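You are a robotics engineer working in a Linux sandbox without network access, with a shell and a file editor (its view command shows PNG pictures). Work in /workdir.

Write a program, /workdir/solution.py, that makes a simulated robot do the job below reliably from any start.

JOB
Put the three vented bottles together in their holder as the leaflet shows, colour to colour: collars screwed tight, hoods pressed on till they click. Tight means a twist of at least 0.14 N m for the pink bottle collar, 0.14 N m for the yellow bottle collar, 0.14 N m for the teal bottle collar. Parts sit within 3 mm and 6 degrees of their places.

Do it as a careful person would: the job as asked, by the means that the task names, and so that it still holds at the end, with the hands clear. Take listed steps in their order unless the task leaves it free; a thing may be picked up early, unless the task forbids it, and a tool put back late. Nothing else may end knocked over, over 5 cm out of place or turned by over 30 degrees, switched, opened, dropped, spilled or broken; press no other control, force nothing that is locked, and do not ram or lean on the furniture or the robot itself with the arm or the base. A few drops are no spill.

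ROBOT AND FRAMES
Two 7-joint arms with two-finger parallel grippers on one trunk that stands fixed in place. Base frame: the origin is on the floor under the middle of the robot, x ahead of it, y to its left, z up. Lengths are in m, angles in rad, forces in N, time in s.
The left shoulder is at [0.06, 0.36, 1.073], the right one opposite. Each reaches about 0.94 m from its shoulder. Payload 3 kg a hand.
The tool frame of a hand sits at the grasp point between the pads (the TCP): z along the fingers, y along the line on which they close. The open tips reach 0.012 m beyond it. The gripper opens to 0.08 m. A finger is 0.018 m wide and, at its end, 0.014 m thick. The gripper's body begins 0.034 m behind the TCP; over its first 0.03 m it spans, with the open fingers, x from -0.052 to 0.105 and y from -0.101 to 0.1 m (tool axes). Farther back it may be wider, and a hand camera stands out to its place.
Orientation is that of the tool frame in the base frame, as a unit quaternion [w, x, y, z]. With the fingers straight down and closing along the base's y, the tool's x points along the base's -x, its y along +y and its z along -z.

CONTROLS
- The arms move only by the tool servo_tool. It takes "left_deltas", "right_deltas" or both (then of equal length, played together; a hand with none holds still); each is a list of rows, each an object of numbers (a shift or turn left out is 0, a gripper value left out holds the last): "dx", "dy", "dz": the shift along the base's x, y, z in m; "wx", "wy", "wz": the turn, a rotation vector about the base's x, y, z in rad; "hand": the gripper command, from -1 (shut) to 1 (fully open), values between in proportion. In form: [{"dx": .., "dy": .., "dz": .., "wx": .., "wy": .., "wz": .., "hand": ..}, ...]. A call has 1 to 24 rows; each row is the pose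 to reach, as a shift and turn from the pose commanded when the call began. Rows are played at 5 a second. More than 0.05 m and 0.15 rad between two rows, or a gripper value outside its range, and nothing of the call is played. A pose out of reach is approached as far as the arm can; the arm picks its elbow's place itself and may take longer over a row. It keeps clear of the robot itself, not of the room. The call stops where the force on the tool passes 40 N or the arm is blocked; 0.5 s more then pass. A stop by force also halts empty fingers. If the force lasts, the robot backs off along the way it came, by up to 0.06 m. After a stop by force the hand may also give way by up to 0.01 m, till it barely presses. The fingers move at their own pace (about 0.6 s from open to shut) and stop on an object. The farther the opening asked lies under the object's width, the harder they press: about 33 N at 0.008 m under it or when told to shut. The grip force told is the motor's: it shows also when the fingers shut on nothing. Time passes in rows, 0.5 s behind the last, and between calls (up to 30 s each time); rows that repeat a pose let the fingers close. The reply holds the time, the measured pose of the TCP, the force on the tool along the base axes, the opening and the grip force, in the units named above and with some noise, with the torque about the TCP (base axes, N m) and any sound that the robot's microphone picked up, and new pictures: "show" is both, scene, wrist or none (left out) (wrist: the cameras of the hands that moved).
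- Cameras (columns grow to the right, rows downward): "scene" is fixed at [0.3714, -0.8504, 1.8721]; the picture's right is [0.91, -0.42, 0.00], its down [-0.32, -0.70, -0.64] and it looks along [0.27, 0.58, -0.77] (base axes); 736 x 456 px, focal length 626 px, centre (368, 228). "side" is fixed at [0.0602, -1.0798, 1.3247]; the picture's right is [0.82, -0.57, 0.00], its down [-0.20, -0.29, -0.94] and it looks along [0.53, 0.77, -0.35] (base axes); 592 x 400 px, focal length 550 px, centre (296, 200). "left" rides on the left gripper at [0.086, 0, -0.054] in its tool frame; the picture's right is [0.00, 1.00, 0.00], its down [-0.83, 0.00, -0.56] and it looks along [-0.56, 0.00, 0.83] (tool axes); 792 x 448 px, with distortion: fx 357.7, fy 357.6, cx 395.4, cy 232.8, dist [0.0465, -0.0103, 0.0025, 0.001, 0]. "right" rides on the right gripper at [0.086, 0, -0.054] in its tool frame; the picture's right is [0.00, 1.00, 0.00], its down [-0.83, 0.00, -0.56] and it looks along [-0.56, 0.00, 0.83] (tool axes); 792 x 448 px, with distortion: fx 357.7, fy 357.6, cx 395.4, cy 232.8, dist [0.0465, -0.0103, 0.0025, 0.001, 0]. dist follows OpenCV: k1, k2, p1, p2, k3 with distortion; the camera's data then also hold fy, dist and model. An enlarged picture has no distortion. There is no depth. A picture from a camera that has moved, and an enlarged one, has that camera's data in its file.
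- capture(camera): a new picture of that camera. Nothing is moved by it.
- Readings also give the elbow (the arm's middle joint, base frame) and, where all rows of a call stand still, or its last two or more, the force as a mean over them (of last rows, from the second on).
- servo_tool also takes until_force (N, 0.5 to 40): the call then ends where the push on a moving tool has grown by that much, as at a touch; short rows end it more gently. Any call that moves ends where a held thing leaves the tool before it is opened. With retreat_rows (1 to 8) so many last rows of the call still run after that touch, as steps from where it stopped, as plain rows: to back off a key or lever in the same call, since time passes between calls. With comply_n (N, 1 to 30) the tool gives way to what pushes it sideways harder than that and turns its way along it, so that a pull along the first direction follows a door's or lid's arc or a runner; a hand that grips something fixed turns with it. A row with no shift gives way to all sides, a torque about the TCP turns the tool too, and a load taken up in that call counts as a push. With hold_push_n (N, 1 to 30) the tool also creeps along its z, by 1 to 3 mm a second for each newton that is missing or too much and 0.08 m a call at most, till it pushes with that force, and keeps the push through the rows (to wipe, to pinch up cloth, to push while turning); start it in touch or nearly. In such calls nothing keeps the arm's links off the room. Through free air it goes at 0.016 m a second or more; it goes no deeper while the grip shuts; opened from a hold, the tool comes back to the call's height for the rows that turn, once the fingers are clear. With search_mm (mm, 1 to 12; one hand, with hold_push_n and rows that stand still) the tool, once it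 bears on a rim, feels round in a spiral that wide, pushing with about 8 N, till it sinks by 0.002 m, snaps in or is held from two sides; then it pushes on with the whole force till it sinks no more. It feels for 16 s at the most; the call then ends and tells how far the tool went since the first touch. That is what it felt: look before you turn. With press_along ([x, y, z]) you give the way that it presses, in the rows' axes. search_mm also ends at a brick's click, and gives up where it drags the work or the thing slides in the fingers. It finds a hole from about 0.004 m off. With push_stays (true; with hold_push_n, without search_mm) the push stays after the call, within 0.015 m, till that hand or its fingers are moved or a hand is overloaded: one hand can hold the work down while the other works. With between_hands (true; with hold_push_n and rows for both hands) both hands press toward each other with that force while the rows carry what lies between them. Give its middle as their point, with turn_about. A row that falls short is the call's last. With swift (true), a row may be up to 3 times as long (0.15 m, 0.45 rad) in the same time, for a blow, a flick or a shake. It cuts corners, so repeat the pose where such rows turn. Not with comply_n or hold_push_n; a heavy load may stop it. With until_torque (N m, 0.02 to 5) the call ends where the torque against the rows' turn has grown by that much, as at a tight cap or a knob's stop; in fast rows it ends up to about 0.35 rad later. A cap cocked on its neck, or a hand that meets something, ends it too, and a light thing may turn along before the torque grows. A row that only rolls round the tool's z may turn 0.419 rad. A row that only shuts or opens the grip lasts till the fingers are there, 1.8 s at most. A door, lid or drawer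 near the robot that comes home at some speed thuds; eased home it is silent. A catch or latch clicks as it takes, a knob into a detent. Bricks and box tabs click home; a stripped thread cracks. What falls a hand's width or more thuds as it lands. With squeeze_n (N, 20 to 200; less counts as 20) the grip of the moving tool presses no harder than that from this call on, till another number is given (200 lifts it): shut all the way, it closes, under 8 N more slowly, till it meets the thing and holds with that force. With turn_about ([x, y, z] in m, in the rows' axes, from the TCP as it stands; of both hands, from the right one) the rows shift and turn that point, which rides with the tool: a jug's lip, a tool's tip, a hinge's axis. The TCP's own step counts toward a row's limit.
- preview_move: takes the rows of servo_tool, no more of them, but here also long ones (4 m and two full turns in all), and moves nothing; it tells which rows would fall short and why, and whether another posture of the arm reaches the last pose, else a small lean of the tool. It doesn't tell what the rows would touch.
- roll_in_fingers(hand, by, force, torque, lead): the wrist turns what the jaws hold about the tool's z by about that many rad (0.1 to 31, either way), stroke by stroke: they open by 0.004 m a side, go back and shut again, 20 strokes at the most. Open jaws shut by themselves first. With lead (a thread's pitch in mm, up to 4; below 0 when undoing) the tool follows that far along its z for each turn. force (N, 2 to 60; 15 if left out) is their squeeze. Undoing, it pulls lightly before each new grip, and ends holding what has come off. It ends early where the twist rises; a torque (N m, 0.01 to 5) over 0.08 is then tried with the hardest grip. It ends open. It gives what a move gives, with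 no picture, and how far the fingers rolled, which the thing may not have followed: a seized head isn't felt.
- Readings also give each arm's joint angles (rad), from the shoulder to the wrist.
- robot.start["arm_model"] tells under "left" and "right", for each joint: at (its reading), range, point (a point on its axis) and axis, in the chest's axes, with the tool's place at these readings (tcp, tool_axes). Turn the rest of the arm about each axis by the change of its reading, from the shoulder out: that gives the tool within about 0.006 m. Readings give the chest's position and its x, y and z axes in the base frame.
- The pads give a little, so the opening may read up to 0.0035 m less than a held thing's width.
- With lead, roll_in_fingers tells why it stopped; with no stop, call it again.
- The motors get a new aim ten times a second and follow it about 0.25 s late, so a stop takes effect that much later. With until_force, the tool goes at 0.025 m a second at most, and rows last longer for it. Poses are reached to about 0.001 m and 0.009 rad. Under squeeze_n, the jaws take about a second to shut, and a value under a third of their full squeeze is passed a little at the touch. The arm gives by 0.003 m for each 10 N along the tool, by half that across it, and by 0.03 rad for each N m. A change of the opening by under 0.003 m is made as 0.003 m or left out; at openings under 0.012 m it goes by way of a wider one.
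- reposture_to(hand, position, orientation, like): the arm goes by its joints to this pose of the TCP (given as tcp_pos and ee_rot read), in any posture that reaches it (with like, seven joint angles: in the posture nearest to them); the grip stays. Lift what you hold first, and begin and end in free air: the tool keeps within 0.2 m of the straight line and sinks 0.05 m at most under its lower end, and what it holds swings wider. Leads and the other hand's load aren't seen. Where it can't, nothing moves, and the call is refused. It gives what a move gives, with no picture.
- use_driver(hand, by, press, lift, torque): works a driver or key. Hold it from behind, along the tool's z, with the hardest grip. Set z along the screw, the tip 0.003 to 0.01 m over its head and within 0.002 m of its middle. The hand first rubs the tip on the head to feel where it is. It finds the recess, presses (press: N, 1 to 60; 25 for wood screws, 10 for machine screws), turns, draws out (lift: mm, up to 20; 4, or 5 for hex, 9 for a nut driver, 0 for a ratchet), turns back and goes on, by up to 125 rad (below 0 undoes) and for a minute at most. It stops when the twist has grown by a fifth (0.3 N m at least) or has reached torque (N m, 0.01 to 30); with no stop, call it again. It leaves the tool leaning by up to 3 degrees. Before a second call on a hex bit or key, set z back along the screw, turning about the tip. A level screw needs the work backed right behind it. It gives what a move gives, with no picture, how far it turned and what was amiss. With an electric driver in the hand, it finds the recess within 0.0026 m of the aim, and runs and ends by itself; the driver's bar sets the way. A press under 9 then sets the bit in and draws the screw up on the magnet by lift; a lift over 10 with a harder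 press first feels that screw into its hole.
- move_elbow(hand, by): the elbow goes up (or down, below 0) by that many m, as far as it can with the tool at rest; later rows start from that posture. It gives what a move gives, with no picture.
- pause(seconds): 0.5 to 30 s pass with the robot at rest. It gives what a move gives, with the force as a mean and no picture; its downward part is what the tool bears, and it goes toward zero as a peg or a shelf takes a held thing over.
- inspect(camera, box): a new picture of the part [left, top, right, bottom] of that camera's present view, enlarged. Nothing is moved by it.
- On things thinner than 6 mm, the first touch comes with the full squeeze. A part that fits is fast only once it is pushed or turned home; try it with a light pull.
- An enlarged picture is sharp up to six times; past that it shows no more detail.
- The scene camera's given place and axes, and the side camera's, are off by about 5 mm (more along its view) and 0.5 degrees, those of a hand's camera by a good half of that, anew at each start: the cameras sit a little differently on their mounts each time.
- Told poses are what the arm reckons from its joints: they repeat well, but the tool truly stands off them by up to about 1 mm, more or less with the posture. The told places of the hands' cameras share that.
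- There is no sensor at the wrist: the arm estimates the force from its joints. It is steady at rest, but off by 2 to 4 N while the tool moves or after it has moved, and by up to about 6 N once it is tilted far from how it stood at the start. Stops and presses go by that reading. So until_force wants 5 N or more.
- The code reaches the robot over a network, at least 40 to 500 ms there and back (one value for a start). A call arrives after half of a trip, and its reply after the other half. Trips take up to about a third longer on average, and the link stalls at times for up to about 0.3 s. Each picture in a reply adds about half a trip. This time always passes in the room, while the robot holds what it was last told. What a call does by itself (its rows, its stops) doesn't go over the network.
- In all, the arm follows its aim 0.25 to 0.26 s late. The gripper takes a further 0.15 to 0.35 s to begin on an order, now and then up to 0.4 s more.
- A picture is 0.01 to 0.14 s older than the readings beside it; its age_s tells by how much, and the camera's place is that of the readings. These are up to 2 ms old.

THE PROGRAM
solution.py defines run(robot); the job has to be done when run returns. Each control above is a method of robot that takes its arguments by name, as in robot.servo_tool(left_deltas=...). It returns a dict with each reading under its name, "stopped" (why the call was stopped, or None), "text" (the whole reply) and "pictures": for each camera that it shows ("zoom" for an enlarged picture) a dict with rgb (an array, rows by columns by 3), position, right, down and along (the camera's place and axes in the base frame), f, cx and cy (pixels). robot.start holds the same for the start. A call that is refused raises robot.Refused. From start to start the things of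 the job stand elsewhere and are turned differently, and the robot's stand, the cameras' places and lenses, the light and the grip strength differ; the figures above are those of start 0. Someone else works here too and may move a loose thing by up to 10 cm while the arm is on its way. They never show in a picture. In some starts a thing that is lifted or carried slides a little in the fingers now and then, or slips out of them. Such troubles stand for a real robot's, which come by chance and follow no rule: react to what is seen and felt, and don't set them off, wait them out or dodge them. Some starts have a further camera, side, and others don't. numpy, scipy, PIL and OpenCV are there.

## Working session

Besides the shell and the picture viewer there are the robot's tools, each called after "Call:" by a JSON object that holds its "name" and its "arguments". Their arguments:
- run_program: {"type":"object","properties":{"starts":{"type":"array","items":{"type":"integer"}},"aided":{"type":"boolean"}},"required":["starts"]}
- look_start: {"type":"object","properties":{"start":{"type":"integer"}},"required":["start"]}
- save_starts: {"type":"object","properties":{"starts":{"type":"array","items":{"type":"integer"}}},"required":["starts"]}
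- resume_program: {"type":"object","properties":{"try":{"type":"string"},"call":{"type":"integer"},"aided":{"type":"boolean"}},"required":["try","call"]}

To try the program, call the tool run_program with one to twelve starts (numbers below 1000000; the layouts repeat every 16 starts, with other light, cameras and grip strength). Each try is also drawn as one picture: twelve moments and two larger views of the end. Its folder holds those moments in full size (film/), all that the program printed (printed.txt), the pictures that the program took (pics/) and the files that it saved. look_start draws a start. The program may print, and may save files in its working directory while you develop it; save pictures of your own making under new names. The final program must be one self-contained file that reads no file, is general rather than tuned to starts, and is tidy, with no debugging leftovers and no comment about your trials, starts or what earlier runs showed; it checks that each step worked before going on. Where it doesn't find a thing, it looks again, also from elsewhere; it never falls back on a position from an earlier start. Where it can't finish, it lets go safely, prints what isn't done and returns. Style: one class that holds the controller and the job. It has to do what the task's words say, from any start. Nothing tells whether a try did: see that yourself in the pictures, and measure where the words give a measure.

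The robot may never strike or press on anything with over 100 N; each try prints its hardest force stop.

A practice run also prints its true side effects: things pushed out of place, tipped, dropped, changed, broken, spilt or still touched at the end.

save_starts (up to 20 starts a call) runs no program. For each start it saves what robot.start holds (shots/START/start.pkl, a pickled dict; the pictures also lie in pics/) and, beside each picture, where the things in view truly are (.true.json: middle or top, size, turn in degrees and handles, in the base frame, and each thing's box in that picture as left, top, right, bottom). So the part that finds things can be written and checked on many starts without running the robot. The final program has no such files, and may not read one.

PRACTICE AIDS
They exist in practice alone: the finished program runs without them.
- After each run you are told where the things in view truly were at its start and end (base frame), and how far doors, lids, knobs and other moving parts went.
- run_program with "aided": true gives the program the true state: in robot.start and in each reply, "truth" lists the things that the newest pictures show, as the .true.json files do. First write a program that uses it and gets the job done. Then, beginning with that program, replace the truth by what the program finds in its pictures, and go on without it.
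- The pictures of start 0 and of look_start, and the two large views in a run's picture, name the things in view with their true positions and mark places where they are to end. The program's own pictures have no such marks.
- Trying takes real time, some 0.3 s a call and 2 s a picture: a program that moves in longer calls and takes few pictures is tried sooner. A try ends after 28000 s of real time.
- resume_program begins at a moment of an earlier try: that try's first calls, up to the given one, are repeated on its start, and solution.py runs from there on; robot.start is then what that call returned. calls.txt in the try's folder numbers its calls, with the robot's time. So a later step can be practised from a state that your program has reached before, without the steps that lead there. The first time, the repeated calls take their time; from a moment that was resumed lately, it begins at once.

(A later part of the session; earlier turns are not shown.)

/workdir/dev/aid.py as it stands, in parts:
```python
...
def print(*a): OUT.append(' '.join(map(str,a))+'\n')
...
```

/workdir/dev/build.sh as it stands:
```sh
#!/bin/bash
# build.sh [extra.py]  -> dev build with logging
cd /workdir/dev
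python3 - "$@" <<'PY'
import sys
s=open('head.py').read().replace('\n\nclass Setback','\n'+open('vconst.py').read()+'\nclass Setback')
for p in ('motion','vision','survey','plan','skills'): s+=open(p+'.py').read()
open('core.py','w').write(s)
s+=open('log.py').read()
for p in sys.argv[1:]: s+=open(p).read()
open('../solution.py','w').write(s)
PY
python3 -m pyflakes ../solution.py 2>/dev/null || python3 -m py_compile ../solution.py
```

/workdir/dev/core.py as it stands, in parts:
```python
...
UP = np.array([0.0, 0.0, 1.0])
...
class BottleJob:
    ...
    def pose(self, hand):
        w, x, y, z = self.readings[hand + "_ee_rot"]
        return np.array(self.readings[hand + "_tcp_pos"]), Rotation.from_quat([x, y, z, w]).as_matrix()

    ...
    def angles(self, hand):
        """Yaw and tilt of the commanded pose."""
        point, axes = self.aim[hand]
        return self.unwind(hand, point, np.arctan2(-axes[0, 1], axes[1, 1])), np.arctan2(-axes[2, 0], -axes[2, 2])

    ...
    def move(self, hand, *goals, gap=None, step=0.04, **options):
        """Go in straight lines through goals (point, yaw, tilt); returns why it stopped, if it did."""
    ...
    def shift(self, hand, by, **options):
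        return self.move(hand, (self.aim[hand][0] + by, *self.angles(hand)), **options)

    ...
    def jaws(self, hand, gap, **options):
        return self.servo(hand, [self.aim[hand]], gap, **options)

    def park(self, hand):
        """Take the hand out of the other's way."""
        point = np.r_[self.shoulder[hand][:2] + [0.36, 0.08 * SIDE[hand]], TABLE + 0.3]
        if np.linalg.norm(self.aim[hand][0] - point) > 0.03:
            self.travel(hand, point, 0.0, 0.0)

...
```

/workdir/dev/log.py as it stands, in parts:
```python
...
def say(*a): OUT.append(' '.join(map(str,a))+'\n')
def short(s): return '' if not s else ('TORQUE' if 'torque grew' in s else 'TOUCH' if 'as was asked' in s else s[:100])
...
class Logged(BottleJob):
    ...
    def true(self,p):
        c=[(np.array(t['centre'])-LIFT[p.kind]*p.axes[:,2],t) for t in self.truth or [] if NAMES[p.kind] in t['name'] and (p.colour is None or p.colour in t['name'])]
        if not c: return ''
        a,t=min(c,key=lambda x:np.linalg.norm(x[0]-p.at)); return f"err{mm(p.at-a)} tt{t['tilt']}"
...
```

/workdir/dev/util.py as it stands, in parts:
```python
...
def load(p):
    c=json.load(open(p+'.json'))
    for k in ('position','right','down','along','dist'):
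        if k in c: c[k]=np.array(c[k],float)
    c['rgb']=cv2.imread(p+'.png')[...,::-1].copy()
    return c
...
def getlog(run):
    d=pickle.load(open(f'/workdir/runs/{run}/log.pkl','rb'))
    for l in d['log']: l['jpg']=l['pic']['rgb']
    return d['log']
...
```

View /tmp/a.png

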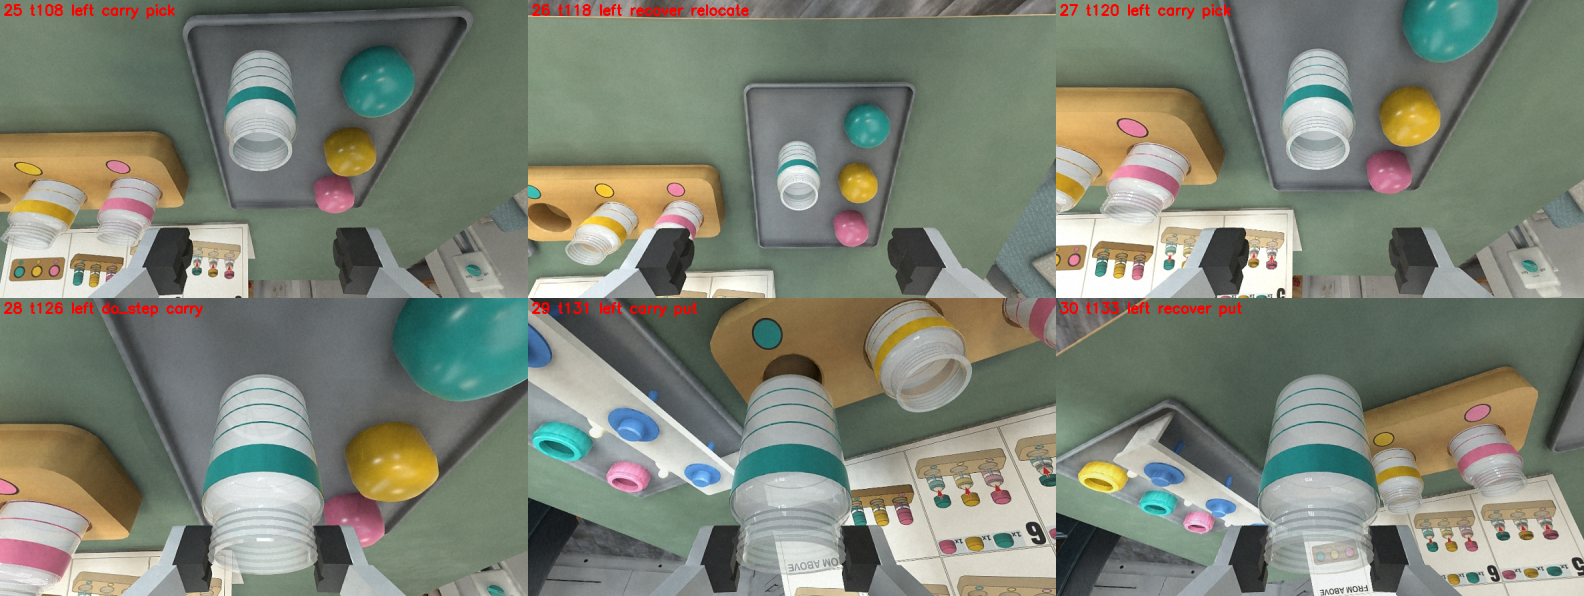

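View /tmp/s.png

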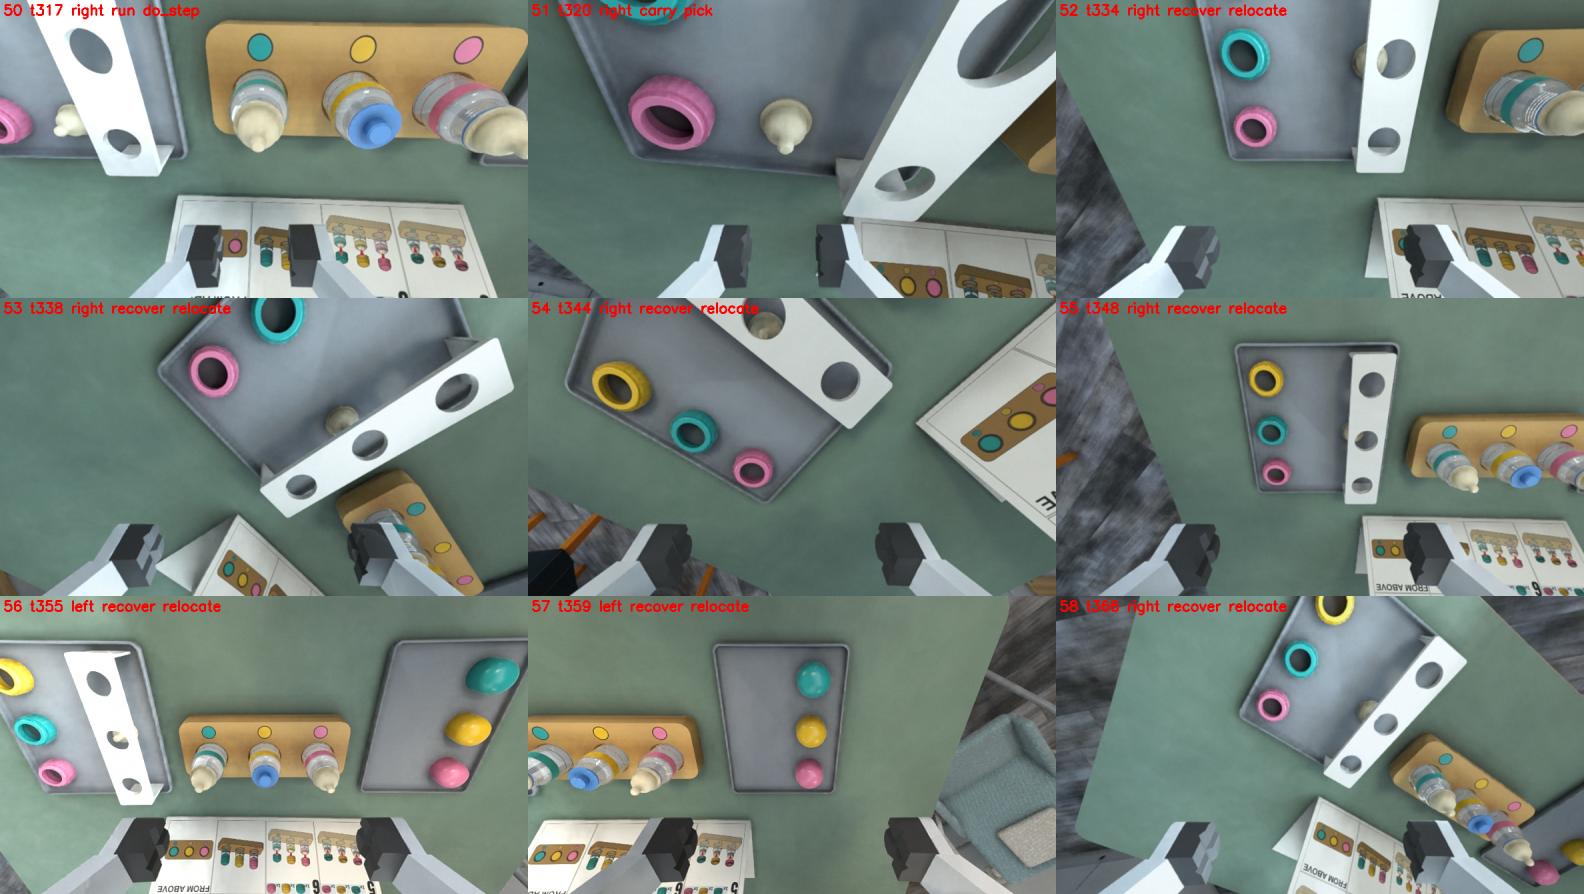

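```bash
cd /workdir; python3 - <<'EOF'
import json,glob
t=json.load(open(glob.glob('shots/3/pics/*scene.true.json')[0]))
for x in (t if isinstance(t,list) else t.get('things',t)): print({k:v for k,v in x.items() if k!='box'} if not any(w in x['name'] for w in('teat','collar','hood','vent')) else x['name'])
EOF
ls runs/010_start2 runs/011_start3; for r in 010_start2 010_start12 010_start3 011_start3 010_start10 010_start13; do echo == $r; tail -n 4 runs/$r/out.txt 2>/dev/null| cut -c1-250; done
```

```text
{'name': 'bamboo bottle holder', 'centre': [0.711, 0.113, 0.758], 'size': [0.275, 0.105, 0.036], 'yaw': -90.0, 'tilt': 0, 'foot_top_z': [0.74, 0.776]}
pink vented bottle
blue vent tube
latex teat
yellow vented bottle
blue vent tube
latex teat
teal vented bottle
blue vent tube
latex teat
pink bottle collar
pink bottle hood
yellow bottle collar
yellow bottle hood
teal bottle collar
teal bottle hood
runs/010_start2:
calls.txt
film
film.png
log.pkl
out.txt
pics
printed.txt
solution.py

runs/011_start3:
calls.txt
film
film.png
log.pkl
out.txt
pics
printed.txt
solution.py
== 010_start2
[312] put short=0.0081 F[1.3, 0.1, -1.4] Tz0.01 p[0.7559, 0.0842, 0.8818] o0.0093 g5.6 TOUCH
SETBACK the teat did not go down
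   at setback [0.7559, 0.0842, 0.8818] 0.0093 [([0.658, -0.163, 0.761], 0), ([0.758, 0.085, 0.861], 1), ([0.751, -0.005, 0.853], 0)]
   now [([0.658, -0.163, 0.761], 0), ([0.757, 0.085, 0.853], 0), ([0.751, -0.005, 0.853], 0)]
== 010_start12
[699] press push=16 F[-1.3, 2.4, 15.7] Tz0.14 p[0.724, -0.0481, 0.86] o0.0488 g45.5 
[701] press push=23 F[-2.5, 1.2, 22.2] Tz0.28 p[0.725, -0.0484, 0.8594] o0.0488 g45.0 
[703] !! left [0.725, -0.0486, 0.8582] 0.0488 ['heard: snap'] 
[703] press push=30 F[-6.9, 4.2, 30.3] Tz0.04 p[0.725, -0.0486, 0.8582] o0.0488 g45.1 
== 010_start3
[128] plan cost=0.02 hand=left tilt=0.0 pick_yaw=0.048 put_yaw=-0.032 well=pink goal=[0.723 0.203 0.748] pink bottle [0.687 0.39  0.744]
SETBACK the fingers met something at the bottle
   at setback [0.6869, 0.3899, 0.8077] 0.0675 [([0.687, 0.39, 0.787], 0)]
   now [([0.687, 0.39, 0.787], 0)]
== 011_start3
[562] push F[-4.5, -2.2, 23.9] Tz-0.25 p[0.6075, 0.3452, 0.8052] o0.0682 g1.6 
  free attempt 3 True 2
  free attempt 4 True 1
bottle 0.05 30 [(0.0498, 30.4, 0, 0), (0.0502, 30.5, 0, 0), (0.0507, 30.3, 0, 0), (0.0506, 30.6, 31, 1)]
== 010_start10
[215] !! right [0.7527, -0.3295, 0.8188] 0.0116 [] row 2 (right hand): the held thing left the tool; the commanded pose is now the
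SETBACK stopped in row 2 (right hand): the held thing left the tool; the commanded pose is now the measured one
   at setback [0.7527, -0.3295, 0.8188] 0.0116 [([0.667, -0.329, 0.761], 0), ([0.756, -0.329, 0.761], 0), ([0.837, -0.329, 0.761], 0)]
   now [([0.667, -0.329, 0.761], 0), ([0.756, -0.329, 0.761], 0), ([0.837, -0.329, 0.761], 0)]
== 010_start13
[111] put short=0.0232 F[0.0, -0.5, -0.1] Tz-0.1 p[0.7583, 0.0779, 0.8334] o0.0504 g30.5 TOUCH
SETBACK the bottle did not go down
   at setback [0.7583, 0.0779, 0.8334] 0.0504 [([0.759, 0.078, 0.814], 0)]
   now [([0.758, 0.077, 0.791], 0)]
```

```bash
cd /workdir/dev; cat > moves.py <<'EOF'
# jumps of things while no hand held them
import sys; from util import *
for run in sys.argv[1:]:
    L=getlog(run); first={}
    seen=set()
    for l in L:
        for t in l.get('truth') or []:
            c=np.array(t.get('centre',t.get('top',[0,0,0])))
            first.setdefault(t['name'],[])
            if l.get('clock',0)<80 and not any(np.linalg.norm(c-a)<0.003 for a in first[t['name']]): first[t['name']].append(c)
            elif first[t['name']]:
                a=min(first[t['name']],key=lambda a:np.linalg.norm(c-a)); d=c-a
                key=(t['name'],*c.round(2))
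                if np.linalg.norm(d[:2])>0.006 and abs(d[2])<0.002 and key not in seen:
                    seen.add(key); print(run,round(l.get('clock',0)),t['name'],c,'d',d.round(3),'tilt',t.get('tilt'))
EOF
python3 moves.py 009_start1 010_start2 010_start12 010_start3 010_start5 010_start10 010_start13 011_start3 011_start5 012_start12 013_start0 013_start2 013_start3 013_start5 2>&1 | tail -40
```

```text
010_start2 284 latex teat [ 0.658 -0.163  0.761] d [0.027 0.06  0.   ] tilt 0
010_start12 225 latex teat [ 0.737 -0.22   0.761] d [-0.029  0.038  0.   ] tilt 0
010_start3 112 pink vented bottle [0.685 0.369 0.787] d [0.004 0.016 0.   ] tilt 0
010_start3 124 pink vented bottle [0.687 0.39  0.787] d [0.006 0.037 0.   ] tilt 0
010_start5 81 teal vented bottle [0.54  0.282 0.873] d [ 0.    -0.007  0.   ] tilt 0
011_start3 284 pink vented bottle [0.688 0.355 0.787] d [0.007 0.002 0.   ] tilt 0
011_start3 284 yellow vented bottle [0.775 0.356 0.787] d [0.009 0.003 0.   ] tilt 0
011_start3 284 teal vented bottle [0.602 0.354 0.787] d [0.006 0.001 0.   ] tilt 0
011_start3 284 pink bottle hood [0.773 0.449 0.762] d [0.007 0.003 0.   ] tilt 0
011_start3 284 yellow bottle hood [0.688 0.448 0.762] d [0.007 0.002 0.   ] tilt 0
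011_start3 284 teal bottle hood [0.587 0.444 0.762] d [-0.009 -0.002  0.   ] tilt 0
011_start3 347 teal vented bottle [0.607 0.355 0.787] d [0.011 0.002 0.   ] tilt 0
011_start3 347 pink bottle hood [0.777 0.453 0.762] d [0.011 0.007 0.   ] tilt 0
011_start3 375 teal vented bottle [0.607 0.354 0.787] d [0.011 0.001 0.   ] tilt 0
011_start5 224 pink bottle hood [0.63  0.377 0.762] d [0.006 0.001 0.   ] tilt 0
011_start5 235 yellow bottle hood [0.545 0.378 0.762] d [0.006 0.003 0.   ] tilt 0
011_start5 246 yellow vented bottle [0.631 0.284 0.787] d [0.007 0.001 0.   ] tilt 0
011_start5 246 teal vented bottle [0.46  0.289 0.787] d [0.005 0.006 0.   ] tilt 0
011_start5 246 teal bottle hood [0.448 0.374 0.762] d [-0.006 -0.001  0.   ] tilt 0
011_start5 256 pink vented bottle [0.544 0.286 0.787] d [0.005 0.004 0.   ] tilt 0
011_start5 256 yellow vented bottle [0.631 0.287 0.787] d [0.007 0.004 0.   ] tilt 0
011_start5 265 yellow bottle hood [0.544 0.38  0.762] d [0.005 0.005 0.   ] tilt 0
011_start5 265 teal bottle hood [0.444 0.374 0.762] d [-0.01  -0.001  0.   ] tilt 0
013_start0 118 teal vented bottle [0.717 0.291 0.787] d [0.05  0.008 0.   ] tilt 0
013_start3 334 latex teat [ 0.688 -0.126  0.761] d [0.007 0.061 0.   ] tilt 0
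```

```bash
cd /workdir/dev; cat > x_probe.py <<'EOF'

class Probe(Logged):
    def run(self):
        h='right'; self.park('left')
        self.jaws(h,0.03)
        for yaw in (-1.57,):
          for deg in (45,55,62,70,78,86):
            t=-np.radians(deg)
            s=self.move(h,(np.array([0.53,-0.2,0.86]),yaw,t))
            say(deg,'move',s,self.readings[h+'_joint angles'],self.readings[h+'_elbow'],self.pose(h)[0],np.round(self.angles(h),2))
            s=self.move(h,(np.array([0.53,-0.2,0.745]),yaw,t),step=0.005,until_force=6)
            r=self.readings
            say('  touch z',round(self.pose(h)[0][2]-0.74,4),short(s),r[h+'_wrist_force'],r[h+'_ft_torque'],r[h+'_joint angles'],self.pose(h)[1].round(2).tolist())
            if deg in(62,78):
                self.robot.capture(camera='side'); self.robot.inspect(camera='scene',box=[100,150,460,400])
            self.shift(h,0.06*UP)
JOB=Probe
EOF
./build.sh x_probe.py
```

```text
(no output)
```

Call:
{"name": "run_program", "arguments": {"starts": [0]}}

```text
start 0: the program ran to its end; ended at 53 s after 24 calls; force stops 0; side effects: none; picture: runs/014_start0/film.png
truly, at the start (base frame, m): bamboo bottle holder middle [0.782, 0.043, 0.758], turned -90.0 degrees; pink vented bottle middle [0.752, 0.283, 0.787], turned -90.0 degrees; blue vent tube middle [0.677, -0.192, 0.78], turned -87.0 degrees; latex teat middle [0.682, -0.267, 0.761], turned -87.0 degrees; yellow vented bottle middle [0.837, 0.283, 0.787], turned -90.0 degrees; blue vent tube middle [0.762, -0.187, 0.78], turned -87.0 degrees; latex teat middle [0.767, -0.262, 0.761], turned -87.0 degrees; teal vented bottle middle [0.667, 0.283, 0.787], turned -90.0 degrees; blue vent tube middle [0.847, -0.182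, 0.78], turned -87.0 degrees; latex teat middle [0.851, -0.257, 0.761], turned -87.0 degrees; pink bottle collar middle [0.856, -0.335, 0.755], turned -132.0 degrees; pink bottle hood middle [0.837, 0.376, 0.762], turned -135.0 degrees; yellow bottle collar middle [0.686, -0.345, 0.755], turned -132.0 degrees; yellow bottle hood middle [0.752, 0.376, 0.762], turned -135.0 degrees; teal bottle collar middle [0.771, -0.34, 0.755], turned -132.0 degrees; teal bottle hood middle [0.667, 0.376, 0.762], turned -135.0 degrees
truly, at the end (base frame, m): bamboo bottle holder middle [0.782, 0.043, 0.758], turned -90.0 degrees; pink vented bottle middle [0.752, 0.283, 0.787], turned -90.0 degrees; blue vent tube middle [0.677, -0.192, 0.78], turned -87.0 degrees; latex teat middle [0.682, -0.267, 0.761], turned -87.0 degrees; yellow vented bottle middle [0.837, 0.283, 0.787], turned -90.0 degrees; blue vent tube middle [0.762, -0.187, 0.78], turned -87.0 degrees; latex teat middle [0.767, -0.262, 0.761], turned -87.0 degrees; teal vented bottle middle [0.667, 0.283, 0.787], turned -90.0 degrees; blue vent tube middle [0.847, -0.182, 0.78], turned -87.0 degrees; latex teat middle [0.851, -0.257, 0.761], turned -87.0 degrees; pink bottle collar middle [0.856, -0.335, 0.755], turned -132.0 degrees; pink bottle hood middle [0.837, 0.376, 0.762], turned -135.0 degrees; yellow bottle collar middle [0.686, -0.345, 0.755], turned -132.0 degrees; yellow bottle hood middle [0.752, 0.376, 0.762], turned -135.0 degrees; teal bottle collar middle [0.771, -0.34, 0.755], turned -132.0 degrees; teal bottle hood middle [0.667, 0.376, 0.762], turned -135.0 degrees
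```

```bash
cd /workdir/runs; cat 014_start0/out.txt; ls 014_start0/pics
```

```text
45 move None [-0.007, 0.279, 0.159, 2.377, 1.197, 0.798, 0.702] [0.225, -0.348, 1.3542] [ 0.5301 -0.2002  0.8602] [-1.57 -0.78]
  touch z 0.0151 TOUCH [0.1, 1.8, 0.4] [-0.08, -0.28, 0.21] [-0.016, 0.571, 0.178, 2.264, 1.342, 0.705, 0.468] [[-0.0, 1.0, 0.0], [0.71, -0.0, 0.71], [0.71, 0.0, -0.71]]
55 move None [-0.087, 0.325, 0.173, 2.36, 1.299, 0.948, 0.567] [0.238, -0.3619, 1.347] [ 0.5299 -0.2     0.8604] [-1.57 -0.96]
  touch z 0.0143 TOUCH [-0.1, 0.0, -0.1] [0.03, -0.16, 0.3] [-0.087, 0.623, 0.173, 2.234, 1.379, 0.88, 0.377] [[0.0, 1.0, 0.0], [0.57, 0.0, 0.82], [0.82, 0.0, -0.57]]
62 move None [-0.143, 0.374, 0.18, 2.337, 1.333, 1.063, 0.503] [0.2511, -0.3731, 1.3379] [ 0.5297 -0.1999  0.8594] [-1.57 -1.08]
  touch z 0.0136 TOUCH [-1.0, 2.1, 1.1] [-0.14, -0.16, 0.35] [-0.136, 0.67, 0.175, 2.206, 1.389, 1.0, 0.325] [[-0.0, 1.0, -0.0], [0.47, 0.0, 0.88], [0.88, 0.0, -0.47]]
70 move None [-0.202, 0.435, 0.192, 2.313, 1.367, 1.19, 0.44] [0.2651, -0.386, 1.3261] [ 0.5299 -0.1996  0.86  ] [-1.57 -1.22]
  touch z 0.0125 TOUCH [-0.9, 0.1, -0.5] [-0.03, -0.11, 0.25] [-0.192, 0.738, 0.178, 2.166, 1.389, 1.136, 0.279] [[0.0, 1.0, 0.0], [0.34, -0.0, 0.94], [0.94, -0.0, -0.34]]
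78 move None [-0.258, 0.506, 0.206, 2.278, 1.377, 1.311, 0.386] [0.2812, -0.4012, 1.3101] [ 0.5298 -0.2     0.8593] [-1.57 -1.36]
  touch z 0.0133 TOUCH [0.9, -0.4, -0.3] [-0.09, 0.0, 0.4] [-0.243, 0.805, 0.187, 2.126, 1.382, 1.258, 0.243] [[-0.0, 1.0, 0.0], [0.21, -0.0, 0.98], [0.98, 0.0, -0.21]]
86 move None [-0.316, 0.585, 0.227, 2.239, 1.386, 1.429, 0.344] [0.295, -0.4169, 1.2919] [ 0.5303 -0.2     0.8611] [-1.57 -1.5 ]
  touch z 0.0305 TOUCH [1.4, -0.5, 0.1] [-0.15, -0.14, 0.29] [-0.297, 0.84, 0.204, 2.098, 1.363, 1.393, 0.236] [[-0.0, 1.0, -0.0], [0.07, 0.0, 1.0], [1.0, 0.0, -0.07]]
cpu 0.467907537
000_left.json
000_left.png
000_right.json
000_right.png
000_scene.json
000_scene.png
000_side.json
000_side.png
015_side.json
015_side.png
016_zoom.json
016_zoom.png
025_side.json
025_side.png
026_zoom.json
026_zoom.png
```

```bash
cd /workdir/runs/014_start0/pics; python3 -c "
import cv2,numpy as np
a=cv2.imread('025_side.png'); b=cv2.imread('026_zoom.png'); a=cv2.resize(a,None,fx=1.6,fy=1.6,interpolation=cv2.INTER_CUBIC); b=cv2.resize(b,None,fx=a.shape[0]/b.shape[0],fy=a.shape[0]/b.shape[0])
cv2.imwrite('/tmp/s.png',np.hstack([a,b[:a.shape[0]]]))"
```

```text
(no output)
```

View /tmp/s.png

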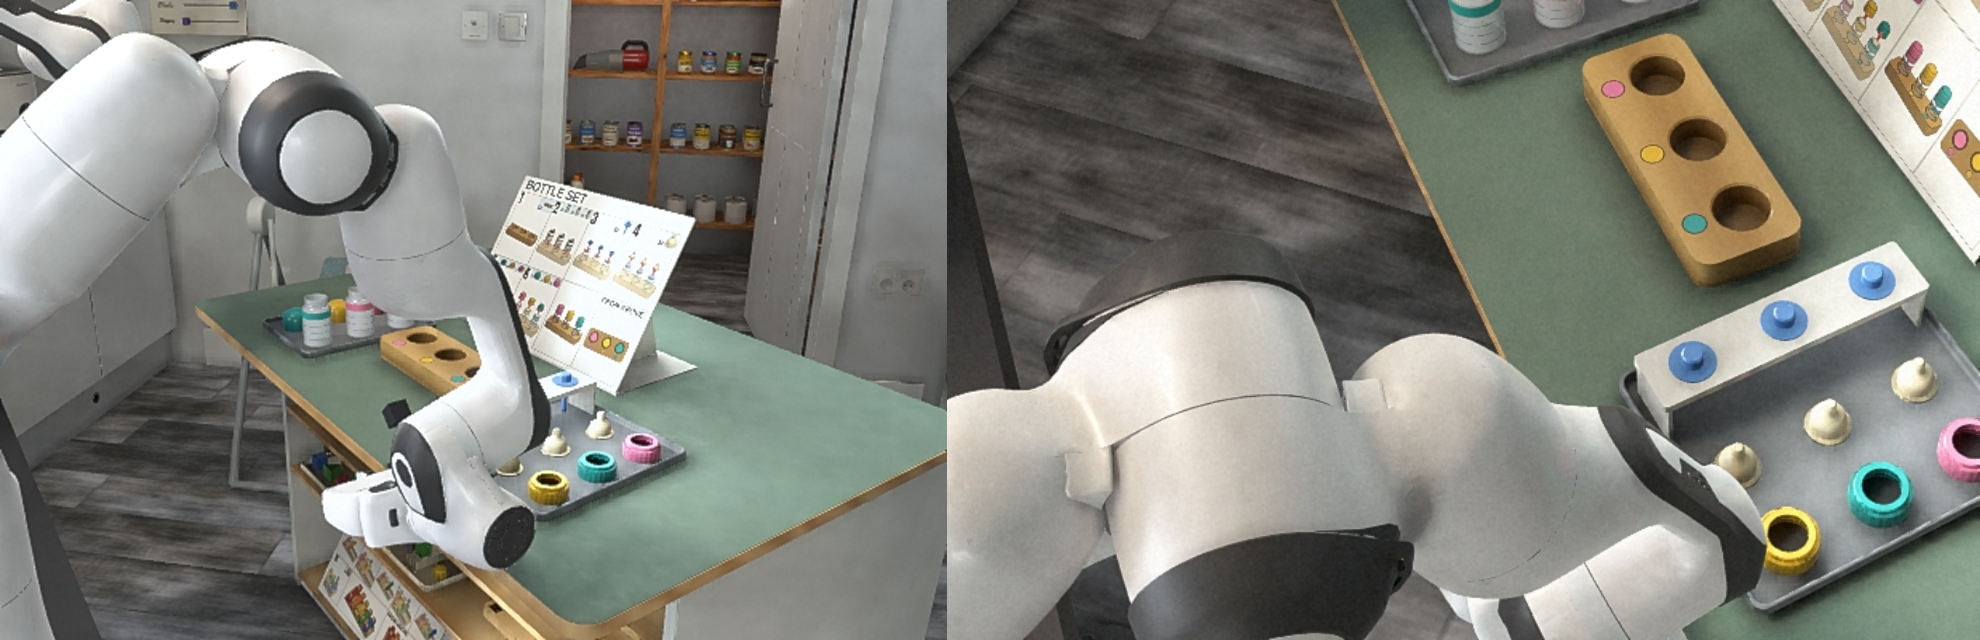

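```bash
cd /workdir/dev; sed -i 's/0.53,-0.2,0.86/0.79,-0.3,0.88/; s/0.53,-0.2,0.745/0.79,-0.3,0.745/; s/(45,55,62,70,78,86)/(40,48,55,62,68,74,80)/; s/deg in(62,78)/deg in(62,74)/' x_probe.py; sed -i "s/self.jaws(h,0.03)/self.jaws(h,0.03); self.move(h,(np.array([0.79,-0.3,1.0]),-1.57,0.0))/" x_probe.py; ./build.sh x_probe.py
```

```text
(no output)
```

Call:
{"name": "run_program", "arguments": {"starts": [5], "aided": true}}

```text
start 5: the program ran to its end; ended at 68 s after 31 calls; force stops 0; side effects: none; picture: runs/015_start5/film.png
truly, at the start (base frame, m): bamboo bottle holder middle [0.57, 0.043, 0.758], turned -90.0 degrees; pink vented bottle middle [0.539, 0.282, 0.787], turned -90.0 degrees; blue vent tube middle [0.455, -0.183, 0.78], turned -90.0 degrees; latex teat middle [0.455, -0.258, 0.761], turned -90.0 degrees; yellow vented bottle middle [0.624, 0.283, 0.787], turned -90.0 degrees; blue vent tube middle [0.54, -0.183, 0.78], turned -90.0 degrees; latex teat middle [0.54, -0.258, 0.761], turned -90.0 degrees; teal vented bottle middle [0.454, 0.282, 0.787], turned -90.0 degrees; blue vent tube middle [0.625, -0.183, 0.78], turned -90.0 degrees; latex teat middle [0.625, -0.258, 0.761], turned -90.0 degrees; pink bottle collar middle [0.625, -0.336, 0.755], turned -135.0 degrees; pink bottle hood middle [0.624, 0.376, 0.762], turned -135.0 degrees; yellow bottle collar middle [0.455, -0.336, 0.755], turned -135.0 degrees; yellow bottle hood middle [0.539, 0.375, 0.762], turned -135.0 degrees; teal bottle collar middle [0.54, -0.336, 0.755], turned -135.0 degrees; teal bottle hood middle [0.454, 0.375, 0.762], turned -135.0 degrees
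truly, at the end (base frame, m): bamboo bottle holder middle [0.57, 0.043, 0.758], turned -90.0 degrees; pink vented bottle middle [0.539, 0.282, 0.787], turned -90.0 degrees; blue vent tube middle [0.455, -0.183, 0.78], turned -90.0 degrees; latex teat middle [0.455, -0.258, 0.761], turned -90.0 degrees; yellow vented bottle middle [0.624, 0.283, 0.787], turned -90.0 degrees; blue vent tube middle [0.54, -0.183, 0.78], turned -90.0 degrees; teal vented bottle middle [0.454, 0.282, 0.787], turned -90.0 degrees; blue vent tube middle [0.625, -0.183, 0.78], turned -90.0 degrees; latex teat middle [0.625, -0.258, 0.761], turned -90.0 degrees; pink bottle collar middle [0.625, -0.336, 0.755], turned -135.0 degrees; pink bottle hood middle [0.624, 0.376, 0.762], turned -135.0 degrees; yellow bottle collar middle [0.455, -0.336, 0.755], turned -135.0 degrees; yellow bottle hood middle [0.539, 0.375, 0.762], turned -135.0 degrees; teal bottle collar middle [0.54, -0.336, 0.755], turned -135.0 degrees; teal bottle hood middle [0.454, 0.375, 0.762], turned -135.0 degrees; grey teat tray middle [0.54, -0.258, 0.769], turned -90.0 degrees
```

```bash
cd /workdir/runs; cut -c1-170 015_start5/out.txt; ls 015_start5/pics
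```

```text
40 move None [-0.215, 0.859, 0.213, 1.353, 0.616, 1.084, 1.168] [0.3489, -0.4049, 1.2179] [ 0.7902 -0.3009  0.8799] [-1.57 -0.7 ]
  touch z 0.0151 TOUCH [0.9, 0.2, 2.7] [-0.07, -0.05, -0.02] [-0.197, 1.11, 0.209, 1.229, 0.62, 0.99, 1.077] [[-0.0, 1.0, -0.0], [0.77, 0.0, 0.64], [0.64, 0.0, -0.77]]
48 move None [-0.279, 0.899, 0.267, 1.33, 0.7, 1.14, 1.103] [0.3511, -0.421, 1.2069] [ 0.7892 -0.3002  0.88  ] [-1.57 -0.84]
  touch z 0.0149 TOUCH [1.1, -2.0, 3.6] [-0.02, 0.13, 0.09] [-0.253, 1.159, 0.257, 1.182, 0.693, 1.068, 1.011] [[-0.0, 1.0, -0.0], [0.67, 0.01, 0.74], [0.74, 0.0, -0.67]]
55 move None [-0.328, 0.946, 0.309, 1.293, 0.761, 1.199, 1.061] [0.3542, -0.4339, 1.194] [ 0.7897 -0.2998  0.8794] [-1.57 -0.96]
  touch z 0.0165 TOUCH [0.5, -0.3, 3.3] [-0.17, -0.08, 0.03] [-0.295, 1.208, 0.291, 1.129, 0.747, 1.14, 0.976] [[0.01, 1.0, 0.0], [0.58, -0.01, 0.82], [0.82, -0.0, -0.58]
62 move None [-0.374, 1.004, 0.353, 1.246, 0.815, 1.271, 1.018] [0.3569, -0.4459, 1.178] [ 0.7896 -0.2995  0.8807] [-1.57 -1.08]
  touch z 0.0252 TOUCH [1.1, -1.0, 3.5] [-0.16, -0.03, 0.02] [-0.337, 1.257, 0.333, 1.075, 0.798, 1.232, 0.941] [[-0.0, 1.0, 0.0], [0.46, 0.0, 0.89], [0.89, 0.0, -0.46]]
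68 move None [-0.407, 1.051, 0.384, 1.211, 0.855, 1.323, 1.0] [0.359, -0.4549, 1.1639] [ 0.7902 -0.3001  0.8806] [-1.57 -1.19]
  touch z 0.0311 TOUCH [1.4, 0.0, 1.3] [0.15, 0.07, 0.02] [-0.363, 1.304, 0.36, 1.018, 0.826, 1.307, 0.937] [[0.0, 1.0, -0.01], [0.38, 0.0, 0.93], [0.93, -0.0, -0.38]]
74 move None [-0.44, 1.107, 0.424, 1.178, 0.902, 1.375, 0.977] [0.361, -0.464, 1.1469] [ 0.79   -0.2992  0.88  ] [-1.57 -1.29]
  touch z 0.0378 TOUCH [-1.7, -0.6, 3.6] [-0.16, -0.24, -0.23] [-0.389, 1.354, 0.396, 0.967, 0.866, 1.379, 0.925] [[0.0, 1.0, 0.0], [0.27, 0.0, 0.96], [0.96, 0.0, -0.27]]
80 move None [-0.466, 1.162, 0.456, 1.138, 0.935, 1.431, 0.962] [0.3622, -0.4709, 1.1311] [ 0.7896 -0.3002  0.8803] [-1.57 -1.4 ]
  touch z 0.0432 TOUCH [-1.2, 0.1, 4.9] [-0.29, -0.16, -0.26] [-0.408, 1.412, 0.429, 0.904, 0.895, 1.452, 0.927] [[0.0, 1.0, 0.0], [0.18, 0.0, 0.98], [0.98, 0.0, -0.18]]
cpu 0.499190696
000_left.json
000_left.png
000_right.json
000_right.png
000_scene.json
000_scene.png
000_side.json
000_side.png
023_side.json
023_side.png
024_zoom.json
024_zoom.png
033_side.json
033_side.png
034_zoom.json
034_zoom.png
```

```bash
cd /workdir/runs; grep -hE "stroke|press|!!" 013_start2/out.txt | cut -c1-130 | head -60; echo; grep -h "held" 013_*/out.txt | awk '{print $3,$4,$5,$6,$8}' | tr '\n' ';' | cut -c1-2500
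```

```text
[392] strokes right 0.00 1.47..-1.13
[412] stroke turned=2.6033 stops=0 F[-1.1, -1.0, 8.2] z0.8425 o0.0496 g27.3 
[430] stroke turned=5.2054 stops=0 F[2.0, 4.5, 8.6] z0.8368 o0.0499 g27.3 
[446] stroke turned=7.7987 stops=0 F[-1.1, 5.2, 8.2] z0.8377 o0.0505 g26.8 
[462] stroke turned=8.232 stops=1 F[-2.7, -0.3, 3.6] z0.8381 o0.0505 g27.3 TORQUE
[470] stroke turned=9.4801 stops=1 F[-1.4, 0.6, 2.5] z0.838 o0.0505 g27.0 TORQUE
[475] stroke turned=9.5848 stops=2 F[-2.0, -0.8, 2.0] z0.8376 o0.0505 g26.7 TORQUE
[508] strokes left 0.00 1.22..-1.38
[534] stroke turned=2.5864 stops=0 F[-1.9, -2.7, 7.0] z0.8425 o0.0505 g26.7 
[550] stroke turned=5.1828 stops=0 F[-2.1, -1.5, 7.6] z0.8377 o0.051 g26.5 
[566] stroke turned=7.7748 stops=0 F[-0.5, -2.3, 8.6] z0.8372 o0.0499 g26.9 
[581] stroke turned=8.0433 stops=1 F[-0.4, 0.1, 1.2] z0.8377 o0.0496 g26.7 TORQUE
[590] stroke turned=9.559 stops=1 F[-2.5, -0.3, 3.2] z0.8373 o0.0496 g26.8 TORQUE
[595] stroke turned=9.7564 stops=2 F[-1.9, -0.3, 2.6] z0.8374 o0.0496 g27.2 TORQUE
[684] strokes left 0.00 1.34..-1.26
[704] stroke turned=2.588 stops=0 F[-1.2, -2.1, 8.3] z0.8425 o0.0502 g26.9 
[722] stroke turned=5.1848 stops=0 F[-0.5, -1.6, 7.2] z0.8382 o0.0496 g27.5 
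[738] stroke turned=7.7816 stops=0 F[2.1, -3.9, 7.8] z0.838 o0.0499 g27.2 
[757] stroke turned=9.9324 stops=0 F[0.3, -6.6, 18.2] z0.8362 o0.0502 g27.8 
[763] stroke turned=10.0943 stops=1 F[1.4, -0.1, 1.4] z0.8364 o0.0502 g27.3 TORQUE
[776] stroke turned=10.1587 stops=2 F[-0.9, -1.3, 1.3] z0.8438 o0.0496 g26.8 TORQUE
[807] press push=9 clicked=False F[-1.0, 0.2, 9.8] z0.8603 o0.0499 g26.2 
[809] press push=16 clicked=False F[-3.6, 0.7, 16.0] z0.8601 o0.0499 g26.5 
[811] !! left [0.7594, 0.0831, 0.8587] 0.0499 ['heard: snap'] 
[811] press push=23 clicked=True F[-5.6, 0.8, 22.8] z0.8587 o0.0499 g26.8 
[839] press push=9 clicked=False F[-1.8, -0.5, 7.8] z0.8598 o0.0499 g26.9 
[841] press push=16 clicked=False F[-4.4, 0.1, 15.9] z0.8598 o0.0499 g26.6 
[843] !! left [0.7659, 0.1727, 0.8586] 0.0499 ['heard: snap'] 
[843] press push=23 clicked=True F[-5.0, 1.2, 21.3] z0.8586 o0.0499 g26.9 
[872] press push=9 clicked=False F[-1.5, -1.3, 9.4] z0.8609 o0.0496 g26.8 
[874] press push=16 clicked=False F[-3.9, -0.6, 15.2] z0.8608 o0.0496 g26.8 
[876] !! left [0.7524, -0.007, 0.8595] 0.0496 ['heard: snap'] 
[876] press push=23 clicked=True F[-4.6, 1.5, 22.9] z0.8595 o0.0496 g26.5 

d(1.1 -1.0 -0.1) lean0.027 s0.93/1.00;d(1.4 -0.3 1.3) lean0.029 s0.91/1.00;d(1.8 -0.7 0.1) lean0.015 s0.88/1.00;d(0.1 0.8 -0.7) lean0.018 s0.87/1.00;d(0.5 -0.2 0.5) lean0.014 s0.87/1.00;d(0.1 0.6 0.2) lean0.015 s0.83/0.72;d(1.1 0.3 -0.9) lean0.009 s0.64/0.74;d(0.9 1.0 -0.5) lean0.033 s0.53/0.73;d(1.3 0.9 0.4) lean0.000 s0.87/0.67;d(0.2 -0.0 -0.4) lean0.010 s0.56/0.71;d(0.5 0.8 -0.7) lean0.003 s0.81/0.65;d(-0.4 0.6 0.5) lean0.011 s0.86/0.64;d(0.1 0.7 -0.5) lean0.012 s0.95/0.44;d(0.2 0.2 0.4) lean0.007 s0.69/0.77;d(0.6 -1.2 -0.1) lean0.008 s0.93/0.40;d(0.3 -0.5 1.3) lean0.012 s0.96/0.42;d(-1.7 -0.8 0.9) lean0.009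 s0.96/0.45;d(1.5 0.7 -0.5) lean0.012 s1.00/0.44;d(-0.2 0.2 0.3) lean0.024 s0.96/0.46;d(0.1 -1.4 0.6) lean0.008 s0.91/0.36;d(0.3 -1.6 0.4) lean0.006 s0.91/0.35;d(0.0 0.5 1.0) lean0.008 s0.93/0.39;d(0.8 0.5 -0.1) lean0.009 s0.90/1.00;d(1.6 -0.4 -0.6) lean0.006 s0.87/1.00;d(1.1 0.2 0.2) lean0.019 s0.89/1.00;d(0.5 0.3 -0.4) lean0.004 s0.95/0.68;d(-0.1 0.8 0.2) lean0.013 s0.79/0.68;d(2.1 0.5 -0.2) lean0.008 s0.66/0.75;d(1.4 -0.5 0.6) lean0.009 s0.91/0.64;d(-0.9 0.7 0.4) lean0.011 s0.57/0.69;d(-0.4 -0.3 1.5) lean0.025 s0.67/0.71;d(-0.5 0.1 0.6) lean0.015 s0.69/0.65;d(-1.4 0.2 -0.0) lean0.112 s0.55/0.70;d(0.2 -0.3 -0.2) lean0.007 s0.81/0.52;d(-0.0 0.0 0.1) lean0.013 s0.84/0.53;d(0.9 -0.5 0.7) lean0.013 s0.65/0.74;d(-0.8 0.0 -0.8) lean0.006 s0.96/0.40;d(0.3 -0.7 0.2) lean0.008 s0.96/0.42;d(0.0 0.7 0.4) lean0.018 s0.96/0.62;d(-0.3 -0.4 0.1) lean0.018 s0.95/0.62;d(-1.1 0.6 0.8) lean0.005 s0.88/0.39;d(-0.7 -0.5 0.2) lean0.000 s0.95/0.38;d(-0.5 -0.6 -0.2) lean0.003 s0.76/0.42;d(1.5 -0.3 0.0) lean0.005 s0.81/1.00;d(1.0 -0.4 -1.1) lean0.007 s0.87/1.00;d(0.9 -0.3 -0.7) lean0.003 s0.87/1.00;d(0.2 0.4 0.6) lean0.010 s0.88/0.68;d(0.5 -0.2 -0.2) lean0.013 s0.97/0.66;d(0.1 0.1 -0.0) lean0.006 s0.88/0.66;d(0.4 0.4 -0.3) lean0.013 s0.91/0.64;d(0.1 -0.0 0.2) lean0.005 s0.93/0.65;d(2.0 0.1 0.1) lean0.007 s0.89/1.00;d(1.3 0.0 0.1) lean0.021 s0.87/1.00;d(1.4 -0.8 0.2) lean0.017 s0.89/1.00;d(-0.1 0.7 0.4) lean0.009 s0.98/0.70;d(0.5 -0.1 -0.0) lean0.018 s0.82/0.67;d(0.6 0.2 -0.3) lean0.004 s0.81/0.69;d(2.3 -0.6 -2.2) lean0.025 s0.81/0.62;d(0.5 -0.0 0.3) lean0.008 s0.93/0.66;d(0.3 0.5 0.2) lean0.004 s0.86/0.64;d(-1.0 0.4 -0.2) lean0.009 s0.78/0.53;d(-0.3 0.9 0.1) lean0.029 s0.86/0.56;d(-0.0 0.1 0.0) lean0.023 s0.85/0.58;d(-0.6 0.0 -0.2) lean0.027 s0.86/0.75;d(0.7 -0.3 1.7) lean0.006 s1.00/0.36;d(0.5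 0.1 1.2) lean0.016 s0.87/0.36;d(-0.9 -0.4 0.0) lean0.011 s1.00/0.35;
```

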